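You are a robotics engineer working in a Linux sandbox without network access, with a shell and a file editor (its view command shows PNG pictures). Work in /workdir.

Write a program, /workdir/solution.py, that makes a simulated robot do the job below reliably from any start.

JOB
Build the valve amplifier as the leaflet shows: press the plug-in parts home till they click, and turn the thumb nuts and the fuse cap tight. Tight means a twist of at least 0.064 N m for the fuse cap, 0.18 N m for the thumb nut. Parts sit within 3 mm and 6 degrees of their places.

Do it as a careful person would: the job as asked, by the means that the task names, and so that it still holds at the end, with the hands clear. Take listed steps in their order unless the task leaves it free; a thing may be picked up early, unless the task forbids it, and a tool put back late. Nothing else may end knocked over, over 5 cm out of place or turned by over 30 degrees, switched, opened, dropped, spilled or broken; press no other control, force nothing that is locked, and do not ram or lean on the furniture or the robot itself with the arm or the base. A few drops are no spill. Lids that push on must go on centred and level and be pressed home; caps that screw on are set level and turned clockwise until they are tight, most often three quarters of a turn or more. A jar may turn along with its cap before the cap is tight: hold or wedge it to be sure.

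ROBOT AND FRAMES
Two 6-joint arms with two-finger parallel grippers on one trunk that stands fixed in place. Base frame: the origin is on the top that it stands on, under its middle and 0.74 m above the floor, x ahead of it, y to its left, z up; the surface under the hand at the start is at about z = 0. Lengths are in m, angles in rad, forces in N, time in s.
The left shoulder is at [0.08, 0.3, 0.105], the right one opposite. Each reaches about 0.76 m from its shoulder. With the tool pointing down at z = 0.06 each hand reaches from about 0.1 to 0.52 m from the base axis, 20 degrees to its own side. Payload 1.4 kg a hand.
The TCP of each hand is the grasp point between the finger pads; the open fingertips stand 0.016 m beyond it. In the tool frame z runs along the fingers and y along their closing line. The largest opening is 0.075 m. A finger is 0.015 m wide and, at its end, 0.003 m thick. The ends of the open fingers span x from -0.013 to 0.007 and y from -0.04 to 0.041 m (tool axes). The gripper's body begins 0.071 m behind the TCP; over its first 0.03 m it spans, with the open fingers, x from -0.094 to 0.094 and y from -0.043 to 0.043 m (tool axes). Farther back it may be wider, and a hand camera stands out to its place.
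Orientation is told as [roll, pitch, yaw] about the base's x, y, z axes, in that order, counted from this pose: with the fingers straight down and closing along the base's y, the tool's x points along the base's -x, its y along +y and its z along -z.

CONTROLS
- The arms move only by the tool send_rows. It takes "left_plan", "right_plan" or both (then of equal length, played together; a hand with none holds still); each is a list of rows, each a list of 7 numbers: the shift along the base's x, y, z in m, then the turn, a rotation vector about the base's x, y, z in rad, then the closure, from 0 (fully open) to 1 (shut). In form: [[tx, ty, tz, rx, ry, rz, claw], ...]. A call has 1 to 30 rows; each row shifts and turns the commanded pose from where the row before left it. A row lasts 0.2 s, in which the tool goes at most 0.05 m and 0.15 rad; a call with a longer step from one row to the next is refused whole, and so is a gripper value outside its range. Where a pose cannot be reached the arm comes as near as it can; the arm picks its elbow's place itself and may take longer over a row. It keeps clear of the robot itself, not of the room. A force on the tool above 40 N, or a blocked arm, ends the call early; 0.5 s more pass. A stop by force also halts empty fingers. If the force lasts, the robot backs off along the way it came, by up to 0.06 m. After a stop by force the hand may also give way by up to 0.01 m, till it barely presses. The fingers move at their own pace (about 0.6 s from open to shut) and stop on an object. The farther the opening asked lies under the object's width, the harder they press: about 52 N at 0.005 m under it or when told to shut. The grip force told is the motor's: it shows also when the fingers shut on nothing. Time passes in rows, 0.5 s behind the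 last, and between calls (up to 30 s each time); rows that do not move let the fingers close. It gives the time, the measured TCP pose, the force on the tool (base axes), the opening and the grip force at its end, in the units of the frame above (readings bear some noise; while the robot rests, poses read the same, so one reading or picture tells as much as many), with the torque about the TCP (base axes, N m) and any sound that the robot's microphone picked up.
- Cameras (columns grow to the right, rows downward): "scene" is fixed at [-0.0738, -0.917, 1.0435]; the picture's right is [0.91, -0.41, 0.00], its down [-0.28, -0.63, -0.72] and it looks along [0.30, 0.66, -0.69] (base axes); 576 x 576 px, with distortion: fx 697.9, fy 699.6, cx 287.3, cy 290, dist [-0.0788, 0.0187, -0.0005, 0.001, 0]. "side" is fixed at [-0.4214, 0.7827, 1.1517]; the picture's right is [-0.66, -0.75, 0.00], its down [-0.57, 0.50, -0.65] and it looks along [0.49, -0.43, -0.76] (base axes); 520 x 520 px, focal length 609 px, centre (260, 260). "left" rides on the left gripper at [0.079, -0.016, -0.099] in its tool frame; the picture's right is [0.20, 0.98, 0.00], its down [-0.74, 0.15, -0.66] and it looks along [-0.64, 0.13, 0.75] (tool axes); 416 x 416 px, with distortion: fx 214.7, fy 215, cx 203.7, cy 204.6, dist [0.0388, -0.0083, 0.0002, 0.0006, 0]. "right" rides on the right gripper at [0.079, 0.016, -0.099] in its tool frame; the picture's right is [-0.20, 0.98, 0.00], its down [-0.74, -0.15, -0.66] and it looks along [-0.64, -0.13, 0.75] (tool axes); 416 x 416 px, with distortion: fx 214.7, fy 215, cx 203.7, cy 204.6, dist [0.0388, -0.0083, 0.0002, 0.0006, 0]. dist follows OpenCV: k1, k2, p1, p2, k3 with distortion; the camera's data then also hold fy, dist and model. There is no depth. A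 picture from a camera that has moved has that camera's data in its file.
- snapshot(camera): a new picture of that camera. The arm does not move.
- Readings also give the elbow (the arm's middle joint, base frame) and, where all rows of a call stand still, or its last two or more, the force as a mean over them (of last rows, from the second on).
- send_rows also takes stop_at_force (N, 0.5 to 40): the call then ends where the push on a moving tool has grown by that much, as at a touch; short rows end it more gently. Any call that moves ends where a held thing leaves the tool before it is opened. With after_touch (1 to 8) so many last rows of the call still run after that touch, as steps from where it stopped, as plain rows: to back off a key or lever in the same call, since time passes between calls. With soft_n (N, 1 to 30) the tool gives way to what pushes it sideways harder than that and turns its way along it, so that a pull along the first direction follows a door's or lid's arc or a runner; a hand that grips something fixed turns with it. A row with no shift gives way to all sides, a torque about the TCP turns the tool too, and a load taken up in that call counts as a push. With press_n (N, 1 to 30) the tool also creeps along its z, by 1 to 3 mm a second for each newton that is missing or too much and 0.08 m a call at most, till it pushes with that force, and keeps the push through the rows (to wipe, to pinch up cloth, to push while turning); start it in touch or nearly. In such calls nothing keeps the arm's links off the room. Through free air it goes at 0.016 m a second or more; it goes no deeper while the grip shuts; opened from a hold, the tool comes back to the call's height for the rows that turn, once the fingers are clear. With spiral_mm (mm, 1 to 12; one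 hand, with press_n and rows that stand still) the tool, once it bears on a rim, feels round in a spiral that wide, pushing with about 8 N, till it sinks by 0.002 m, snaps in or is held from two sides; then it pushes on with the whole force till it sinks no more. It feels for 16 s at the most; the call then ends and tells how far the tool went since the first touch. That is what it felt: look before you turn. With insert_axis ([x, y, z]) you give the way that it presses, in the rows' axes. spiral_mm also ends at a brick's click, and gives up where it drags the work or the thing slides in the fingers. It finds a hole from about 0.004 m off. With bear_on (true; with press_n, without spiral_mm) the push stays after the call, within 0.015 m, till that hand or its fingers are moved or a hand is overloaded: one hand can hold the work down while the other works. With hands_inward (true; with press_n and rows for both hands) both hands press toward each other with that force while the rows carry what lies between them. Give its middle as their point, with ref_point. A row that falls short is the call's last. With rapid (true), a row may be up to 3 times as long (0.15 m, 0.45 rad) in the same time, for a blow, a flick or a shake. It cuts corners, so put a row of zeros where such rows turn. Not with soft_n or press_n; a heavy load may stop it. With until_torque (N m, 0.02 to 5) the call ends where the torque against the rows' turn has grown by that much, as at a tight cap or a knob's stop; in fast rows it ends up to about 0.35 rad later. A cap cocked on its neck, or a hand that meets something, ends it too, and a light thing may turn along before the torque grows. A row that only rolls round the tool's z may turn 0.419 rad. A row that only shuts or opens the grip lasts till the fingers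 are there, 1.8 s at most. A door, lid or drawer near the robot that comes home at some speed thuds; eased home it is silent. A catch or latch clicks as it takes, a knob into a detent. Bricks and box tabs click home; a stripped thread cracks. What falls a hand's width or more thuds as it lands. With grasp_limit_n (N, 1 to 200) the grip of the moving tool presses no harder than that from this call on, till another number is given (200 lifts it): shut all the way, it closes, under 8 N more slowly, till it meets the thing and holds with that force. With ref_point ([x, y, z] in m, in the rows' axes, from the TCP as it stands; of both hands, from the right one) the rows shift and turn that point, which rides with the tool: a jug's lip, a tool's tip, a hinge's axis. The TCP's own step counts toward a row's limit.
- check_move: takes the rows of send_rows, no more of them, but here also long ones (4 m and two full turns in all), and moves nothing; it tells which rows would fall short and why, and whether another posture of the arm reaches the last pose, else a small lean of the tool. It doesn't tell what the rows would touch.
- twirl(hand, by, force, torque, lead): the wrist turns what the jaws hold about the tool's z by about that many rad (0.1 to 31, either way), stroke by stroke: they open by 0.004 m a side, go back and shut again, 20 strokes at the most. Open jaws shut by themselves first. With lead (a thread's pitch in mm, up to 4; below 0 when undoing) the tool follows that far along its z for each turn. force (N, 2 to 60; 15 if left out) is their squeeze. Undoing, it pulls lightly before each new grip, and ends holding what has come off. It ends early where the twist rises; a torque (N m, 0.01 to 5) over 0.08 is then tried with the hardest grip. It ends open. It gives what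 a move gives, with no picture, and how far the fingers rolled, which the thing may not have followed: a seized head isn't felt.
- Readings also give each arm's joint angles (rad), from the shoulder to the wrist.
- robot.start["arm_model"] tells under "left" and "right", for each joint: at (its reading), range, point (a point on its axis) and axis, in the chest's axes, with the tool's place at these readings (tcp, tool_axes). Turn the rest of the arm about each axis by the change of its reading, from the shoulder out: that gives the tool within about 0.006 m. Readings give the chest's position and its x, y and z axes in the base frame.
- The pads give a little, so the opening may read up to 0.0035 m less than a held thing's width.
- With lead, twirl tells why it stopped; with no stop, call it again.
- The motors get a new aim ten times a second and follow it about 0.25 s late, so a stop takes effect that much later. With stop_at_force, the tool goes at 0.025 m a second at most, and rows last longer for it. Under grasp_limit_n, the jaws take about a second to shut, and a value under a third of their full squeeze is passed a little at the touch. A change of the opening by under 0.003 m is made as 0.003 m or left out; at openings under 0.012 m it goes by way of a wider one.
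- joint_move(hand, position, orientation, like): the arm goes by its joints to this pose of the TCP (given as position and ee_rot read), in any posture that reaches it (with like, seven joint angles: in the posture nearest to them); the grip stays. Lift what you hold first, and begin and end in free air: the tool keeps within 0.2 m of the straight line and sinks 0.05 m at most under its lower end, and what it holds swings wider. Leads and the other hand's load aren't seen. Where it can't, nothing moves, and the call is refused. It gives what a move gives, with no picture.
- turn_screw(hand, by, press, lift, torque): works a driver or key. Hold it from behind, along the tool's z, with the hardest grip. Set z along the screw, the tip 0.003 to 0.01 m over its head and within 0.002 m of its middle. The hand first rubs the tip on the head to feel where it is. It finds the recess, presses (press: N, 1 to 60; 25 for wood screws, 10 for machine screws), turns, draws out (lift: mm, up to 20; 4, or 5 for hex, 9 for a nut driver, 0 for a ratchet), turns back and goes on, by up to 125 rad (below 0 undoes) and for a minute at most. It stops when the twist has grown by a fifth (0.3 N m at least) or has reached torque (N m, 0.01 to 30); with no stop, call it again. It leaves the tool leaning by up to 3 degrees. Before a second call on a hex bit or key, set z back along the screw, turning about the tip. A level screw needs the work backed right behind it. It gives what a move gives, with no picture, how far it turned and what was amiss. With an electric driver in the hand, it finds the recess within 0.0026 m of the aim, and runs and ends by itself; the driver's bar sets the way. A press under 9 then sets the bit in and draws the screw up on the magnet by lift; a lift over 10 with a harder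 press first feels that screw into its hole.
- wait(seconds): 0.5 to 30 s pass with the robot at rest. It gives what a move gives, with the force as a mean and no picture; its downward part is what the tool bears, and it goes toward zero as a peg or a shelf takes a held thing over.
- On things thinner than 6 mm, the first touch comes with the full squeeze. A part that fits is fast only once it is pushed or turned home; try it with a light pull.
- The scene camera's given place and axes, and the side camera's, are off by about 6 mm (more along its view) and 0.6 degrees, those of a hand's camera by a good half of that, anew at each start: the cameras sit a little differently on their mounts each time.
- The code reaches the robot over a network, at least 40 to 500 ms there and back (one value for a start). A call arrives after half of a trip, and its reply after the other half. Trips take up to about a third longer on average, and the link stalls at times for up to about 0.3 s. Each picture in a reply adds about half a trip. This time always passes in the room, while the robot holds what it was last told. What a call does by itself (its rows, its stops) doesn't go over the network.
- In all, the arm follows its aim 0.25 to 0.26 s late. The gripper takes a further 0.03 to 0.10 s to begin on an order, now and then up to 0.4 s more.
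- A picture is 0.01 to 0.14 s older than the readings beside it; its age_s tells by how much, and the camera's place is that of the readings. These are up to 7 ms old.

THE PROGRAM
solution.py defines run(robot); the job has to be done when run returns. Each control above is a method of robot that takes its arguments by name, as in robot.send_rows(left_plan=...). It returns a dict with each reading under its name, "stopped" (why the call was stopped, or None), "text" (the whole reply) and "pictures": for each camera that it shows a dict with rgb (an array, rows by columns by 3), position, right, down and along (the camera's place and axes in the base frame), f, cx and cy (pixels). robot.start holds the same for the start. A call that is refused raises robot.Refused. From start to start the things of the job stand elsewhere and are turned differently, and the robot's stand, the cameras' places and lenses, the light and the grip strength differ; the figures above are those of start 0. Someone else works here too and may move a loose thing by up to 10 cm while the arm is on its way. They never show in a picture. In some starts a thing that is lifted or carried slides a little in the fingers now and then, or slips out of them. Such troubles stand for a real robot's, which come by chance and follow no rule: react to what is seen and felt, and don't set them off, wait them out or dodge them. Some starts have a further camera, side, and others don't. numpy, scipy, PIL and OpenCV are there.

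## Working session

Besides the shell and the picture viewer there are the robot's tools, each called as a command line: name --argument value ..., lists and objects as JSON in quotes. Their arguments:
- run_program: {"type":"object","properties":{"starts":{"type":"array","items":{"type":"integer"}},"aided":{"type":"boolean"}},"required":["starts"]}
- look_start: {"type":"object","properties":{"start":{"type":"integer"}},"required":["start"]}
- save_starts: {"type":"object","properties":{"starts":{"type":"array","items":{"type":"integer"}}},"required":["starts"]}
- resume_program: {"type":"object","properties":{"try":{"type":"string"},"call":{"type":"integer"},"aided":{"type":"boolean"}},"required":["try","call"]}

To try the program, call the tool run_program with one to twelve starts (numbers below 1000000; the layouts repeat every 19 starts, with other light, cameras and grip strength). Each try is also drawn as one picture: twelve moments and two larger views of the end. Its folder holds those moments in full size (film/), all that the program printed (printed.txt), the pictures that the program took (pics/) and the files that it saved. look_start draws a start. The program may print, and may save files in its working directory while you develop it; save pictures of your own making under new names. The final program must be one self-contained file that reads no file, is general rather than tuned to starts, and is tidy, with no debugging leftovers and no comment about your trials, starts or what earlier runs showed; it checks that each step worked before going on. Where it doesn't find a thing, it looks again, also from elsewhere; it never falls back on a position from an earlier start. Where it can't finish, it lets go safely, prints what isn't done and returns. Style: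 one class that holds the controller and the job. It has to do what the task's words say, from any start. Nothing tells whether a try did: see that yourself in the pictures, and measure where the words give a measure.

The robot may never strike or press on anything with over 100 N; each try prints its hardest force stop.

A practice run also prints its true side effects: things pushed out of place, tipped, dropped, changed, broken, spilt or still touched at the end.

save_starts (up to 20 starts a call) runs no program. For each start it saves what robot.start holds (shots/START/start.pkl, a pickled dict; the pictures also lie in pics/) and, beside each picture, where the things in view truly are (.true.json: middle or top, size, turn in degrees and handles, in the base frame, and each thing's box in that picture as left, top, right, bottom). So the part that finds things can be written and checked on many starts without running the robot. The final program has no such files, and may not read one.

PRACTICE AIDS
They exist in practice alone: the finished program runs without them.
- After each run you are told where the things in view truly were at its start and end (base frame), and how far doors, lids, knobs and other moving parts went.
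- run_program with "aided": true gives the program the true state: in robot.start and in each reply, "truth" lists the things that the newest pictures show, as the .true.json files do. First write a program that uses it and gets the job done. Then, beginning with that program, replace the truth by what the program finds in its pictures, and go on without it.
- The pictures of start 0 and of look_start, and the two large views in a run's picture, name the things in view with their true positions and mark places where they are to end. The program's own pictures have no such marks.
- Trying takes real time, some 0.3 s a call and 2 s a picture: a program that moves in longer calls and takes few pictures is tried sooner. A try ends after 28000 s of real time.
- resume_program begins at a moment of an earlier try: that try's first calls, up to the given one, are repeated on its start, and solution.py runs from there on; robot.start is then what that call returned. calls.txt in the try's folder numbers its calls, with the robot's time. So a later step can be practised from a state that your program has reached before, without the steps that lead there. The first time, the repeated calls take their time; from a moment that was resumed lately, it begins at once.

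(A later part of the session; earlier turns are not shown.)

```bash
cd /workdir && cat src/30_vision* src/35_find*
```

```text
# ---------------------------------------------------------------- seeing


def lens_of(picture):
    f = np.array([picture["f"], picture.get("fy", picture["f"])], float)
    return Record(f=f, c=np.array([picture["cx"], picture["cy"]], float),
                  dist=np.array(picture.get("dist", [0] * 5), float))


def given_pose(picture):
    u, _, v = np.linalg.svd(np.array([picture["right"], picture["down"], picture["along"]], float).T)
    return pose(u @ v, picture["position"])


def project(lens, points):
    """Pixels of points in the camera's frame."""
    n = np.clip(points[..., :2] / np.maximum(points[..., 2:], 1e-3), -1.5, 1.5)
    x, y, r2 = n[..., 0], n[..., 1], (n * n).sum(-1)
    k1, k2, p1, p2, k3 = lens.dist
    g = 1 + r2 * (k1 + r2 * (k2 + r2 * k3))
    return np.stack([x * g + 2 * p1 * x * y + p2 * (r2 + 2 * x * x),
                     y * g + p1 * (r2 + 2 * y * y) + 2 * p2 * x * y], -1) * lens.f + lens.c


def rays(lens, pixels):
    """Directions in the camera's frame, with z = 1."""
    K = np.array([[lens.f[0], 0, lens.c[0]], [0, lens.f[1], lens.c[1]], [0, 0, 1]])
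    flat = cv2.undistortPoints(np.asarray(pixels, float).reshape(-1, 1, 2), K, lens.dist).reshape(-1, 2)
    return np.c_[flat, np.ones(len(flat))]


def sample(image, pixels):
    pixels = pixels.astype(np.float32)
    return cv2.remap(image, pixels[..., 0], pixels[..., 1], cv2.INTER_LINEAR, borderMode=cv2.BORDER_CONSTANT)


def free_of(lens, size, centres, radii):
    """Mask of the pixels that none of these balls, given in the camera's frame, hides."""
    steps = np.arange(size // 4) * 4 + 1.5
    directions = unit(rays(lens, np.stack(np.meshgrid(steps, steps), -1))).astype(np.float32)
    distance = np.linalg.norm(centres, axis=1)
    ahead = (distance > 1.6 * radii) & (centres[:, 2] > 0)
    limit = np.sqrt(1 - (radii[ahead] / distance[ahead]) ** 2).astype(np.float32)
    hidden = (directions @ unit(centres[ahead]).T.astype(np.float32) > limit).any(1)
    mask = cv2.resize((~hidden).reshape(len(steps), -1).astype(np.float32), (size, size)) > .7
    return cv2.erode(mask.astype(np.uint8), np.ones((5, 5)), borderValue=0)


def seen_at(view, points):
    """Pixels of points, and whether they lie in the open part of the picture."""
    local = apply(inverse(view.T), points)
    pixels = project(view.lens, local)
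    index = np.clip(pixels + .5, 0, len(view.mask) - 1).astype(int)
    return pixels, (local[..., 2] > .02) & (view.mask[index[..., 1], index[..., 0]] > 0)


def cast_shape(form, origin, d):
    """Where rays first meet a shape, and its colour there; all in the shape's frame."""
    d = np.where(abs(d) < 1e-9, 1e-9, d)
    x, y, inner, outer, z0, z1 = form.tubes.T
    ox, oy, dz = origin[0] - x, origin[1] - y, d[:, 2:]
    a = d[:, :1] ** 2 + d[:, 1:2] ** 2
    nearest = -(ox * d[:, :1] + oy * d[:, 1:2]) / a
    miss = ox * ox + oy * oy - a * nearest ** 2
    end = (np.where(dz < 0, z1, z0) - origin[2]) / dz
    r2 = miss + a * (end - nearest) ** 2
    ends, walls = np.where((r2 < outer ** 2) & (r2 >= inner ** 2), end, np.inf), np.inf
    for r, way in ((outer, -1), (inner, 1)):
        t = nearest + way * np.sqrt(np.maximum(r * r - miss, 0) / a)
        z = origin[2] + t * dz
        walls = np.minimum(walls, np.where((miss < r * r) & (z > z0) & (z < z1), t, np.inf))
    t = (form.boxes - origin) / d[:, None, None]
    enter = t.min(2)
    first = np.where(enter.max(2) < t.max(2).min(2), enter.max(2), np.inf)
    flat = enter.argmax(2) == 2
    hits = np.hstack([ends, np.where(flat, first, np.inf), walls, np.where(flat, np.inf, first)])
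    hits[hits <= 0] = np.inf
    return hits.min(1), np.vstack([form.colours[:, 0], form.colours[:, 1]])[hits.argmin(1)]


def cast(things, origin, d):
    """Depth and colour that rays meet among these things on the mat."""
    depth = np.where(d[:, 2] < 0, -origin[2] / np.minimum(d[:, 2], -1e-9), 9.)
    colour = np.tile(np.array(COLOURS["mat"][0], float), (len(d), 1))
    for item in things:
        to = centre(item) - origin
        near = np.nonzero(to @ to - np.maximum(unit(d) @ to, 0) ** 2 < item.shape.half @ item.shape.half)[0]
        if len(near):
            t, tint = cast_shape(item.shape, apply(inverse(item.T), origin), d[near] @ item.T[:3, :3])
            closer = t < depth[near]
            depth[near[closer]], colour[near[closer]] = t[closer], tint[closer]
    return depth, colour


def edges_of(form, eye):
    """Points on a shape's rims, corners and outlines as seen from eye, and their directions."""
    points, directions = [], []

    def line(a, b):
        count = max(int(np.linalg.norm(b - a) / form.spacing), 1)
        points.append(a + np.outer((np.arange(count) + .5) / count, b - a))
        directions.append(np.tile(unit(b - a), (count, 1)))

    for x, y, inner, outer, z0, z1 in form.tubes:
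        for r in (inner, outer) if inner else (outer,):
            a = np.linspace(0, 2 * np.pi, max(int(2 * np.pi * r / form.spacing), 8), endpoint=False)
            for z in (z0, z1):
                points.append(np.c_[x + r * np.cos(a), y + r * np.sin(a), z + 0 * a])
                directions.append(np.c_[-np.sin(a), np.cos(a), 0 * a])
        away = max(math.hypot(eye[0] - x, eye[1] - y), outer)
        for s in BOTH:
            a = math.atan2(eye[1] - y, eye[0] - x) + s * math.acos(outer / away)
            line(*[np.array([x + outer * math.cos(a), y + outer * math.sin(a), z]) for z in (z0, z1)])
    for box in form.boxes:
        for axis, corner in itertools.product(range(3), itertools.product((0, 1), repeat=3)):
            if corner[axis] == 0 and (corner[2] or box[1, 2] - box[0, 2] > MM):
                a = box[corner, (0, 1, 2)]
                line(a, a + (box[1] - box[0]) * np.eye(3)[axis])
    return np.vstack(points), np.vstack(directions)


def expected_edges(view, item, others):
    """The edges of a thing that should show in a view, with the step in colour across each."""
    eye = view.T[:3, 3]
    points, directions = edges_of(item.shape, apply(inverse(item.T), eye))
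    pixels, shown = seen_at(view, apply(item.T, points))
    points, directions, pixels = points[shown], directions[shown], pixels[shown]
    if not len(points):
        return None
    to_camera = inverse(view.T) @ item.T
    run = unit(project(view.lens, apply(to_camera, points + directions * 1e-4)) - pixels)
    across = np.c_[-run[:, 1], run[:, 0]]
    d = rays(view.lens, [pixels - across, pixels, pixels + across]) @ view.T[:3, :3].T
    depth, colour = cast([item] + others, eye, d)
    step = colour.reshape(3, -1, 3)[2] - colour.reshape(3, -1, 3)[0]
    keep = (depth.reshape(3, -1)[1] > apply(to_camera, points)[:, 2] - 1.5 * MM) & (np.linalg.norm(step, axis=1) > 25)
    return Record(points=points[keep], pixels=pixels[keep], across=across[keep], step=step[keep]) if keep.any() else None


def find_edges(view, edges, reach):
    """For each expected edge, the best match within reach pixels across it, and its weight."""
    s = np.arange(-reach - 1, reach + 1.01, .5)
    profile = sample(view.image, edges.pixels[:, None] + s[:, None] * edges.across[:, None])
    change, s = profile[:, 2:] - profile[:, :-2], s[1:-1]
    g = np.einsum("nsk,nk->ns", change, unit(edges.step))
    g -= .5 * np.sqrt(np.maximum((change ** 2).sum(2) - g * g, 0))
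    peak = (g[:, 1:-1] >= g[:, 2:]) & (g[:, 1:-1] > g[:, :-2])
    enough = .35 * np.linalg.norm(edges.step, axis=1)[:, None]
    score = np.where(peak, np.minimum(g[:, 1:-1], enough) * np.exp(-.5 * (s[1:-1] / reach) ** 2), 0)
    best, row = score.argmax(1) + 1, np.arange(len(g))
    before, at, after = g[row, best - 1], g[row, best], g[row, best + 1]
    offset = s[best] + .25 * (before - after) / np.minimum(before - 2 * at + after, -1e-6)
    found = score.max(1) > 2.5
    return edges.pixels + np.where(found, offset, 0)[:, None] * edges.across, np.clip(at / 12, 0, 1) * found


def fit_edges(item, views, others, pivot, spread, reaches=(6, 4, 2, 2)):
    """Lays a thing's edges on those in the views. It may turn and shift by about spread in the frame pivot.

    Gives the thing's pose, that motion, what the edges tell about it, their number and the share that fits.
    """
    seat, motion = inverse(pivot) @ item.T, np.eye(4)
    prior = 1 / np.square(np.maximum(spread, 1e-7))
    told, share, count = np.zeros((6, 6)), 0, 0
    for reach in reaches:
        moved = Record(shape=item.shape, T=pivot @ motion @ seat)
        matches = [(view, edges, *find_edges(view, edges, reach)) for view in views
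                   for edges in [expected_edges(view, moved, others)] if edges]
        for _ in range(3 if matches else 0):
            slopes, errors, weights = [], [], []
            for view, edges, pixels, weight in matches:
                to_camera = inverse(view.T) @ pivot
                points = apply(motion @ seat, edges.points)
                local = apply(to_camera, points)
                g = edges.across * view.lens.f / local[:, 2:]
                g = np.c_[g, -(g * local[:, :2]).sum(1) / local[:, 2]] @ to_camera[:3, :3]
                slopes.append(np.c_[np.cross(points, g), g])
                errors.append(((pixels - project(view.lens, local)) * edges.across).sum(1))
                weights.append(weight)
            J, e, w = np.vstack(slopes), np.concatenate(errors), np.concatenate(weights)
            share, count = ((w > 0) & (abs(e) < .8)).mean(), len(e)
            w = w / (1 + (4 * e / reach) ** 2)
            told = J.T @ (J * w[:, None])
            motion = from_twist(np.linalg.solve(told + np.diag(prior), J.T @ (w * e) - prior * to_twist(motion))) @ motion
    return Record(T=pivot @ motion @ seat, motion=motion, told=told, share=share, count=count)


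def search_edges(view, item, others, pivot, covariance, random):
    """A pose at which a thing's edges roughly meet the picture, among turns and shifts in the frame pivot."""
    T = item.T
    for blur in (5, 3.5, 2.5, 1.5):
        edges = expected_edges(view, Record(shape=item.shape, T=T), others)
        if not edges:
            break
        some = random.permutation(len(edges.points))[:300]
        points, across, step = apply(inverse(pivot) @ T, edges.points[some]), edges.across[some], edges.step[some]
        tries = random.multivariate_normal(np.zeros(6), covariance, 1200)
        moved = points @ Rotation.from_rotvec(tries[:, :3]).as_matrix().transpose(0, 2, 1) + tries[:, None, 3:]
        pixels = project(view.lens, apply(inverse(view.T) @ pivot, moved))
        smooth = cv2.GaussianBlur(view.image, (0, 0), blur)
        change = sample(smooth, pixels + blur * across) - sample(smooth, pixels - blur * across)
        strength = np.clip((change * step).sum(-1) / (step * step).sum(-1), -.4, .4) * sample(view.mask, pixels)
        best = tries[np.argsort(-strength.mean(1))[:30]]
        T = pivot @ from_twist(best[:8].mean(0)) @ inverse(pivot) @ T
        covariance = np.cov(best.T)
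    return T


def plane_grid(low, high, cell, z):
    """Points of a level grid; rows run along y and columns along x."""
    x, y = np.meshgrid(np.arange(low[0], high[0], cell), np.arange(low[1], high[1], cell))
    return np.stack([x, y, z + 0 * x], -1)


def chassis_guesses(view):
    """Likely poses of the chassis in a view from afar, by its pale plate, red rim and black transformer."""
    def features(rgb):
        level = np.log(rgb + 12.)
        return np.stack([level.mean(-1), 2 * (level[..., 0] - level[..., 1]), level[..., 1] - level[..., 2]], -1)

    cell, half = 5 * MM, 44
    grid = plane_grid((-.1, -.65), (.75, .65), cell, PLATE * MM)
    pixels, shown = seen_at(view, grid)
    top = features(sample(view.image, pixels)).astype(np.float32)
    top = np.where(shown[..., None], np.clip(top - np.median(top[shown], 0), -1, 1), 0).astype(np.float32)
    patch = plane_grid((-half * cell,) * 2, ((half + .5) * cell,) * 2, cell, 0).reshape(-1, 3)
    eye = view.T[:3, 3] - (.32, 0, 0)
    found = []
    for yaw in np.arange(0, 360, 5) * DEG:
        _, colour = cast([thing("chassis", turn(Z, yaw))], eye, patch + PLATE * MM * Z - eye)
        model = (features(colour) - features(np.array(COLOURS["mat"][0]))).reshape(2 * half + 1, -1, 3)
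        model = np.clip(model, -1, 1).astype(np.float32)
        score = cv2.matchTemplate(top, model - model.mean((0, 1)), cv2.TM_CCORR_NORMED)
        row, column = np.unravel_index(score.argmax(), score.shape)
        found.append((score.max(), *grid[row + half, column + half, :2], yaw))
    return [planar(*item[1:]) for item in sorted(found, reverse=True)[:4]]



# ---------------------------------------------------------------- telling things by their colours


def tints(rgb):
    """Brightness, redness against green, and greenness against blue, all on a log scale."""
    level = np.log(np.asarray(rgb, np.float32) + 12)
    return np.stack([level.mean(-1), level[..., 0] - level[..., 1], level[..., 1] - level[..., 2]], -1)


MAT = tints(COLOURS["mat"][0])


def mat_tint(image, mask, before):
    """The mat's tint in this picture, or the one from before where too little of it shows."""
    values = tints(image[::4, ::4][mask[::4, ::4] > 0])
    values = values[(abs(values - MAT) < [.7, .2, .18]).all(1) & (values[:, 1:].sum(1) < -.05)]
    return np.median(values, 0) if len(values) > 300 else before


def tints_at(view, pixels):
    """Tints in a view, as they differ from the mat's; the glare on brass counts as brass."""
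    rgb = sample(view.image, pixels)
    glare = (rgb[..., 1] > 200) & ((rgb[..., 2] < .8 * rgb[..., 1]) | (rgb[..., 0] > 235))
    return np.where(glare[..., None], tints(COLOURS["gold"][0]) - MAT, tints(rgb) - view.mat)


def warmth(tint):
    return tint[..., 1] + tint[..., 2]


def unlike_mat(tint):
    return abs(warmth(tint) - .04) > .18


def misfit(tint, colour):
    """How unlikely a surface of this colour is to show this tint."""
    usual = tints(colour) - MAT
    spread = np.float32([.35, .06, .07]) + np.float32([0, .15, .12]) * abs(usual)
    return np.log1p((((tint - usual) / spread) ** 2).sum(-1) / 3) + np.log(spread).sum(-1) / 3


def clarity(eyes, depth, spots):
    """How well things on these spots can be made out from these places, at these depths in the picture."""
    to = eyes - spots
    steep = to[..., 2] / np.linalg.norm(to, axis=-1)
    return np.minimum((.24 / np.maximum(depth, .1)) ** 2, 1) * np.minimum((steep / .75) ** 4, 1)


def clarity_in(view, spots):
    return seen_at(view, spots)[1] * clarity(view.T[:3, 3], apply(inverse(view.T), spots)[..., 2], spots)


def without(view, things):
    """The view with these things masked out."""
    size = len(view.mask)
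    steps = np.arange(size // 4) * 4 + 1.5
    d = rays(view.lens, np.stack(np.meshgrid(steps, steps), -1)) @ view.T[:3, :3].T
    bare = (cast(things, view.T[:3, 3], d)[1] == COLOURS["mat"][0]).all(1).reshape(len(steps), -1)
    bare = cv2.resize(cv2.erode(bare.astype(np.uint8), np.ones((3, 3))), (size, size), interpolation=cv2.INTER_NEAREST)
    return Record(**{**vars(view), "mask": view.mask * bare})


def votes(views, grid, test):
    """By how much the views agree (1) or deny (-1) that the tint at each point passes a test; 0 where none sees it."""
    yes, total = 0, .02
    for view in views:
        weight = clarity_in(view, grid)
        yes, total = yes + weight * (2 * test(tints_at(view, seen_at(view, grid)[0])) - 1), total + weight
    return (yes / total).astype(np.float32)


def best_rectangle(values, grid, size, yaws):
    """Where a rectangle covers the highest values with the lowest round it: how well it does, and its pose."""
    cell = grid[0, 1, 0] - grid[0, 0, 0]
    half = int((np.hypot(*size) / 2 + .02) / cell)
    values = cv2.copyMakeBorder(values, *[half] * 4, cv2.BORDER_CONSTANT)
    patch = plane_grid((-half * cell,) * 2, ((half + .5) * cell,) * 2, cell, 0)
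    found = []
    for yaw in yaws:
        beyond = (abs(apply(turn(Z, -yaw), patch)[..., :2]) - np.array(size) / 2).max(-1)
        model = (beyond < 0) / (beyond < 0).sum() - (abs(beyond - .008) < .008) / (abs(beyond - .008) < .008).sum()
        score = cv2.matchTemplate(values, model.astype(np.float32), cv2.TM_CCORR) / 2
        found.append((score.max(), *grid.reshape(-1, 3)[score.argmax(), :2], yaw))
    return max(found)[0], planar(*max(found)[1:])


def match_colours(item, views, others, reach=0., swing=0., fine=90):
    """Slides a thing by up to reach, and turns it by up to swing, to where the views show its colours best.

    Gives that pose, the area (mm2) by which it explains them better than the other things do alone,
    how much of that area falls on each mm2, and how much of it is in sight.
    """
    middle, radius = centre(item), np.linalg.norm(item.shape.half)
    steps = np.linspace(-reach, reach, 5) if reach else [0]
    motions = np.array([planar(x, y, yaw) for x in steps for y in steps for yaw in (np.linspace(-swing, swing, 3) if swing else [0])])
    motions = pose(None, middle) @ motions @ pose(None, -middle)
    gains, area, seen, total = np.zeros(len(motions)), 1e-9, 0., 1e-9
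    for view in views:
        eye = view.T[:3, 3]
        step = np.sqrt(np.prod(np.sort(item.shape.half)[1:]) / fine)
        plane = plane_grid((-1.1 * radius,) * 2, (1.1 * radius,) * 2, step, 0).reshape(-1, 3)
        d = apply(along(middle - eye, middle), plane) - eye
        depth, colour = cast([item], eye, d)
        d, depth, colour = (values[(colour != COLOURS["mat"][0]).any(1)] for values in (d, depth, colour))
        behind, background = cast(others, eye, d)
        pixels, shown = seen_at(view, (eye + d * depth[:, None]) @ motions[:, :3, :3].transpose(0, 2, 1) + motions[:, None, :3, 3])
        shown &= depth < behind + .01
        if shown.any():
            tint = tints_at(view, pixels)
            weight = clarity(eye, apply(inverse(view.T), middle)[2], middle) + .02
            gains += weight * (step / MM) ** 2 * (shown * (misfit(tint, background) - misfit(tint, colour))).sum(1)
            area += weight * (step / MM) ** 2 * shown.sum(1)
            seen, total = max(seen, shown.mean(1).max()), total + weight
    best = gains.argmax()
    return Record(T=motions[best] @ item.T, gain=gains[best] / total, density=(gains / area)[best], seen=seen)


def blobs(odd, grid):
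    """The patches inside the grid that are marked as odd, the largest first: each with its own piece of the grid."""
    count, labels = cv2.connectedComponents(cv2.morphologyEx(odd.astype(np.uint8), cv2.MORPH_OPEN, np.ones((3, 3))))
    found = []
    for label in range(1, count):
        x, y, width, height = cv2.boundingRect((labels == label).astype(np.uint8))
        piece = np.s_[max(y - 5, 0):y + height + 5, max(x - 5, 0):x + width + 5]
        area = (labels == label).sum() * (grid[0, 1, 0] - grid[0, 0, 0]) ** 2
        if area > 2e-4 and 0 < x < odd.shape[1] - width and 0 < y < odd.shape[0] - height:
            found.append(Record(grid=grid[piece], cells=labels[piece] == label, area=area))
    return sorted(found, key=lambda blob: -blob.area)


def resting_poses(kind, blob):
    """A round part on a blob, where there is room for it: standing, on its head, and lying either way."""
    radius, _, middle = SHAPES[kind].half
    values, poses = blob.cells.astype(np.float32), []
    score, T = best_rectangle(values, blob.grid, (1.7 * radius,) * 2, [0])
    if score > .17:
        poses += [T, T @ shift(z=2 * middle) @ turn(X, np.pi)]
    score, T = best_rectangle(values, blob.grid, (2 * middle, 2 * radius), np.arange(0, 180, 10) * DEG)
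    if score > .17:
        poses += [along(way * T[:3, 0], T[:3, 3] + radius * Z, Z) @ shift(z=-middle) for way in BOTH]
    return poses


def best_views(views, at, count=3):
    return sorted(views, key=lambda view: -clarity_in(view, at + .02 * np.array([X, Y, -X, -Y])).sum())[:count]


def refine(item, views, others, reaches=(.004, .0012)):
    """Moves a thing to where its colours match best, and gives the match."""
    for reach in reaches:
        match = match_colours(item, views, others, reach, 20 * reach * lies(item))
        item.T = match.T
    return match


def identify(blob, kinds, views, others):
    """The part, in its pose, that best explains what the views show at a blob, with its rivals of other kinds; or None."""
    views, solids, rough, fine = best_views(views, blob.grid[blob.cells].mean(0)), solids_of(others), [], []
    for kind in kinds:
        for T in resting_poses(kind, blob):
            item = thing(kind, T)
            odds = 1 if (lies(item) if item.shape.half[2] > .022 else T[2, 2] > .5) else .8
            match = match_colours(item, views, others, .007, .15 * lies(item), 25)
            rough.append((match.gain * odds, odds, thing(kind, match.T)))
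    for _, odds, item in sorted(rough, key=lambda entry: -entry[0])[:5]:
        match, balls = refine(item, views, others), balls_of(item)
        if match.density > .75 and match.seen > .6 and match.gain > 400:
            overlaps = gap_to_solids(apply(item.T, balls[:, :3]), balls[:, 3], solids).min() < -.005
            item.gain, item.density = match.gain * odds * (1 - .2 * overlaps), match.density
            fine.append(item)
    fine.sort(key=lambda item: -item.gain)
    if fine:
        fine[0].rivals = fine[1:]
        return fine[0]
    return None


def turned_round(item):
    """A lying part with its ends exchanged."""
    return thing(item.kind, pose(None, centre(item)) @ turn(Z, np.pi) @ pose(None, -centre(item)) @ item.T)


def top_look(kind, view, T):
    """How much the end of a valve or can, from which T's z points out, looks like its top: no pins, or a lid."""
    if kind == "can":
        a, r = np.meshgrid(np.arange(24) * np.pi / 12, np.array([1, 2.5, 4, 7.5, 9, 10]) * MM)
        face = tints_at(view, seen_at(view, apply(T, np.stack([r * np.cos(a), r * np.sin(a), 0 * a], -1)))[0])
        hole, lid = np.median(face.reshape(2, -1, 3), 1)
        return lid[0] - (hole[0] + warmth(lid)) / 2
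    T = along(T[:3, 2], T[:3, 3], view.T[:3, 3] - T[:3, 3])
    strip = plane_grid((-8 * MM, -12 * MM), (8 * MM, 0), MM / 2, 0)[..., [2, 0, 1]]
    level = tints(sample(view.image, seen_at(view, apply(T, strip))[0]))[..., 0]
    lengthwise, crosswise = (abs(v[4:] - 2 * v[2:-2] + v[:-4]).mean() + 1e-4 for v in (level, level.T))
    return math.log(lengthwise / crosswise)


def ends_of(item):
    """The foot and the top of a round part, as poses whose z points out of it."""
    return item.T @ turn(X, np.pi), item.T @ shift(z=2 * item.shape.middle[2])


def right_way_round(item, views, others):
    """How strongly views of its foot and of its top say that a lying part points as noted; negative for the other way."""
    if item.kind in ("can", "input valve", "output valve"):
        foot, top = (top_look(item.kind, view, T) for view, T in zip(views, ends_of(item)))
        return top - foot
    gains = [refine(either, views, others).gain for either in (item, turned_round(item))]
    return 3 * (gains[0] - gains[1]) / max(*gains, 500)


def table_middle(view):
    """The y of the table's middle, by the mat's colour in a view from afar."""
    grid = plane_grid((TABLE[0, 0], -1.05), (TABLE[1, 0], 1.05), .01, 0)
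    pixels, shown = seen_at(view, grid)
    rows = (shown * (.8 - unlike_mat(tints_at(view, pixels)))).sum(1)
    return grid[np.convolve(rows, np.ones(round(200 * TABLE[1, 1])), "valid").argmax(), 0, 1] + TABLE[1, 1]
```

```bash
cd /workdir && cat src/40_plan* 
```

```text
# ---------------------------------------------------------------- planning and calibration

LEVERS = np.array([.5, .6, .45, .28, .22, .14])     # how far each joint moves the hand at most, per radian


def between(a, b, step=.02):
    """Postures from a to b, so near together that nothing on the arm jumps by more than step."""
    return np.linspace(a, b, int(np.linalg.norm((b - a) * LEVERS) * 1.3 / step) + 2)


def find_way(free, start, goal, random):
    """Corners of a way from one posture to another on which free(postures) holds, or None."""
    def clear(a, b):
        return free(between(a, b)).all()

    def trace(tree, index):
        return [] if index is None else trace(tree, tree[index][1]) + [tree[index][0]]

    def grow(tree, target):
        index = int(np.argmin([np.linalg.norm((q - target) * LEVERS) for q, _ in tree]))
        line = between(tree[index][0], target)
        count = int(np.argmin(np.r_[free(line), False]))
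        if count == len(line) or count > 2:
            tree.append((line[count - 1 if count == len(line) else count - 2], index))
        return count == len(line)

    if clear(start, goal):
        return [start, goal]
    trees = [(start, None)], [(goal, None)]
    for attempt in range(300):
        first, second = trees[attempt % 2], trees[1 - attempt % 2]
        target = start + (goal - start) * random.random() + random.normal(size=6) * min(.25 + attempt / 80, .9)
        grow(first, np.clip(target - [0, .25, .15, 0, 0, 0], LOWER + .1, UPPER - .1))
        if grow(second, first[-1][0]):
            way = trace(trees[0], len(trees[0]) - 1) + trace(trees[1], len(trees[1]) - 1)[-2::-1]
            for _ in range(2):
                dense = [q for a, b in zip(way, way[1:]) for q in between(a, b, .12)[:-1]] + way[-1:]
                way, index = dense[:1], 0
                while index < len(dense) - 1:
                    index = next(k for k in range(len(dense) - 1, index, -1) if k == index + 1 or clear(dense[index], dense[k]))
                    way.append(dense[index])
                way.reverse()
            return way
    return None


def rows_along(hand, aims, pace=1.):
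    """Rows that take the commanded joint angles through these aims, starting and ending gently."""
    def rows(q):
        T = link_frames(pose(None, ROOT[hand]), q)[:, 6]
        return np.c_[np.diff(T[:, :3, 3], axis=0),
                     Rotation.from_matrix(T[1:, :3, :3] @ T[:-1, :3, :3].transpose(0, 2, 1)).as_rotvec()]

    aims = np.vstack([between(a, b, .01)[:-1] for a, b in zip(aims, aims[1:])] + [aims[-1]])
    fine = rows(aims)
    needed = np.max([np.linalg.norm(fine[:, :3], axis=1) / .048, np.linalg.norm(fine[:, 3:], axis=1) / .145,
                     abs(np.diff(aims, axis=0)).max(1) / .25], axis=0)
    time = np.r_[0, np.cumsum(needed / pace + 1e-9)]
    for count in itertools.count(1):
        steps = np.minimum(np.minimum(np.arange(count), np.arange(count)[::-1]) + 1, 2.5) / 2.5
        if steps.sum() >= time[-1]:
            marks = np.r_[0, steps.cumsum()] * time[-1] / steps.sum()
            return list(rows(np.array([np.interp(marks, time, joint) for joint in aims.T]).T))


def grasp(height, lean=0., depth=0.):
    """The tool in a part's frame: it points at the axis at this height, leans from it, and stays back by depth."""
    return shift(z=height) @ turn(Y, lean) @ DOWN @ shift(z=-depth)


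def turns(count=24):
    return np.array([turn(Z, angle) for angle in np.arange(count) * 2 * np.pi / count])


def shifts(direction, lengths):
    return np.array([pose(None, direction * length) for length in lengths])


def spins(kind, count=30):
    """The turns about its z that leave a part as it is."""
    return turns(2 if kind == "guard" else count)


def top_grasps(kind):
    """Grasps along a part's axis, leaning more or less, and what each costs."""
    leans = np.array([0, -8, 8, -15, 16, 24, 32]) * DEG
    offsets = np.array([0, -30, 30, -58, 58, -85, 85] if kind == "guard" else [0]) * MM
    return (np.array([shift(x) @ grasp(PARTS[kind].hold, lean) for x in offsets for lean in leans]),
            np.add.outer((offsets / .05) ** 2, 5 * abs(leans)).ravel())


def meeting_grasps(giver, grip, kind, grasps, costs):
    """The taker's grasps with its fingers across the giver's, so that each hand centres the part one way, and their costs."""
    def hand_at(hand, T, stages):
        balls = [robot_balls(hand, np.tile(T @ shift(z=-back), (7, 1, 1)), PARTS[kind].width + spare) for back, spare in stages]
        return [np.concatenate([part[len(LINK_BALLS):] for part in parts]) for parts in zip(*balls)]

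    across = math.atan2(grip[1, 1], grip[1, 0])
    grasps = np.vstack([turn(Z, across + half) @ grasps for half in (0, np.pi)])
    costs = np.tile(np.array(costs, float), 2)
    giving = hand_at(giver, np.eye(4), ((0, 0), (0, .014), (.012, .014), (.03, .014)))
    for k, held in enumerate(grasps):
        centres, radii = hand_at(OTHER[giver], grip @ held, ((0, 0), (0, .022), (.02, .022)))
        gaps = (cdist(centres, giving[0]) - giving[1]).min(1) - radii
        costs[k] += np.inf if gaps.min() < MM else (np.maximum(1 - gaps / (.004 + radii), 0) ** 2).sum() / 6
    return grasps, costs


def side_grasps(heights, tilts, rolls, skews=(0,)):
    """Grasps across a lying part, whose x is up, and what each costs. A tilt is an angle and whether the hand is turned round."""
    options = list(itertools.product(heights, tilts, rolls, skews))
    return (np.array([shift(z=height) @ turn(X, skew * DEG) @ turn(Z, roll * DEG) @ grasp(0, (90 + tilt) * DEG) @ turn(Z, np.pi * back)
                      for height, (tilt, back), roll, skew in options]),
            np.array([(tilt / 50) ** 2 + (roll / 20) ** 2 + (skew / 18) ** 2 for _, (tilt, _), roll, skew in options]))


def lying(kind):
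    """The pose of a round part that lies at the origin, along x."""
    radius, _, middle = SHAPES[kind].half
    return along(X, radius * Z, Z) @ shift(z=-middle)


@functools.lru_cache(None)
def foot_grasps(giver, kind):
    """Grasps by the foot of a lying part, and what each costs together with each top grasp of the other hand."""
    grasps, costs = side_grasps([PARTS[kind].inset], [(0, 0), (15, 0), (-15, 0), (28, 0), (30, 1), (40, 1)], (0, -10, 10, -20, 20))
    held = grasps @ shifts(-Z, clear_of_mat(lying(kind) @ grasps, PARTS[kind].width + .022))
    tops = top_grasps(kind)[0]
    meetings = np.array([meeting_grasps(giver, inverse(T), kind, tops, np.zeros(len(tops)))[1] for T in held])
    return grasps, costs[:, None] + meetings.reshape(len(held), 2, -1).min(1) / 2


def all_round(kind, grasps, costs):
    """These grasps from all sides."""
    return (spins(kind)[:, None] @ grasps).reshape(-1, 4, 4), np.tile(costs, len(spins(kind)))


def any_grasps(item):
    """Grasps that are good enough to move a part to a better spot."""
    middle = item.shape.middle[2]
    if item.kind == "guard":
        return all_round(item.kind, *top_grasps(item.kind))
    if lies(item):
        heights = middle + max(middle - 14 * MM, 0) * np.array([0, -.5, .5, -1, 1])
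        grasps, costs = side_grasps(heights, itertools.product(range(-50, 51, 10), (0, 1)), range(-32, 33, 8), (0, -25, 25))
        return grasps, costs + np.repeat(abs(heights - middle) * 15, len(costs) // 5)
    leans = np.arange(-60, 61, 10)
    grasps = np.array([grasp(max(middle, 2 * middle - 16 * MM), lean * DEG, 4 * MM) for lean in leans])
    return all_round(item.kind, grasps if item.T[2, 2] > 0 else shift(z=2 * middle) @ turn(X, np.pi) @ grasps, (leans / 35) ** 2)


def clear_of_mat(tools, width):
    """How far each tool pose has to stay back for its fingers to clear the mat."""
    fingers = FINGER_BALLS[:9] + [0, width / 2, 0, 0]
    fingers = np.vstack([fingers, fingers * [1, -1, 1, 1]])
    lowest = (tools[:, 2, :3] @ fingers[:, :3].T - fingers[:, 3]).min(1) + tools[:, 2, 3]
    return np.maximum(1.5 * MM - lowest, 0) / -tools[:, 2, 2]


# What differs between an arm and its readings: the root's pose, the joints' zeros, the camera's seat, and sag.
MOUNT = {"left": from_twist([-.5987, -.4877, 1.3038, .079, -.0164, -.0994]),
         "right": from_twist([-.5147, -.6322, 1.6907, .079, .0164, -.0994])}
MODEL_SPREAD = np.array([.012] * 3 + [.008] * 3 + [.02] * 3 + [.05] * 3 + [.004] * 3 + [.002, .002, .006]
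                        + [1e-6, .05, .05, .15, .15, .15])
CHASSIS_SPREAD = np.array([.02, .02, .02])          # turn, x, y
VIEW_NOISE = np.array([.0012] * 3 + [.0003] * 3)    # of a camera's pose, beyond the model


def arm_model(hand, values):
    return Record(root=pose(None, ROOT[hand]) @ from_twist(values[:6]), zero=values[6:12],
                  mount=MOUNT[hand] @ from_twist(values[12:18]), sag=values[18:])


def true_angles(model, motor, way=0):
    return motor + model.zero + model.sag * gravity_load(model.root, motor) - BACKLASH * way


def motor_angles(model, q, way=0):
    return q - model.zero - model.sag * gravity_load(model.root, q - model.zero) + BACKLASH * way


def seen_from(frame, axes, points):
    """Twists in a frame of turns about these lines."""
    R = frame[:3, :3]
    return np.c_[axes @ R, np.cross(axes, frame[:3, 3] - points) @ R].T


def camera_slopes(hand, values, motor, way, chassis):
    """A hand camera's pose, and how it moves against the chassis with both arms' models and the chassis' pose."""
    model = arm_model(hand, values.reshape(-1)[:48].reshape(2, 24)[HANDS.index(hand)])
    frames = link_frames(model.root, true_angles(model, motor, way))
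    T = frames[6] @ model.mount
    joints = seen_from(T, *joint_lines(frames))
    slides = np.r_[np.zeros((3, 3)), T[:3, :3].T]
    own = np.hstack([seen_from(T, np.eye(3), ROOT[hand]), slides, joints, np.eye(6), joints * gravity_load(model.root, motor)])
    both = [own, 0 * own] if hand == "left" else [0 * own, own]
    return T, np.hstack(both + [-seen_from(T, Z[None], chassis[:3, 3]), -slides[:, :2]])


def view_weight(told):
    """Information on a camera's pose from its picture, less what the model of the arm cannot follow."""
    return np.linalg.inv(np.linalg.inv(told + np.eye(6)) + np.diag(VIEW_NOISE ** 2))


def fit_models(sights, guess, values):
    """Both arms' models and the chassis' pose from sights of it; gives the values, that pose and their covariance."""
    prior = 1 / np.r_[MODEL_SPREAD, MODEL_SPREAD, CHASSIS_SPREAD] ** 2
    for round_ in range(5):
        chassis = shift(*values[49:]) @ guess @ turn(Z, values[48])
        H, g = np.diag(prior), -prior * values
        for sight in sights:
            T, J = camera_slopes(sight.hand, values, sight.motor, sight.way, chassis)
            error = to_twist(inverse(T) @ chassis @ sight.T)
            weight = sight.weight / (1 + (round_ > 1) * error @ sight.weight @ error / 30)
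            H, g = H + J.T @ weight @ J, g + J.T @ weight @ error
        values = values + np.linalg.solve(H, g)
    return values, shift(*values[49:]) @ guess @ turn(Z, values[48]), np.linalg.inv(H)
```

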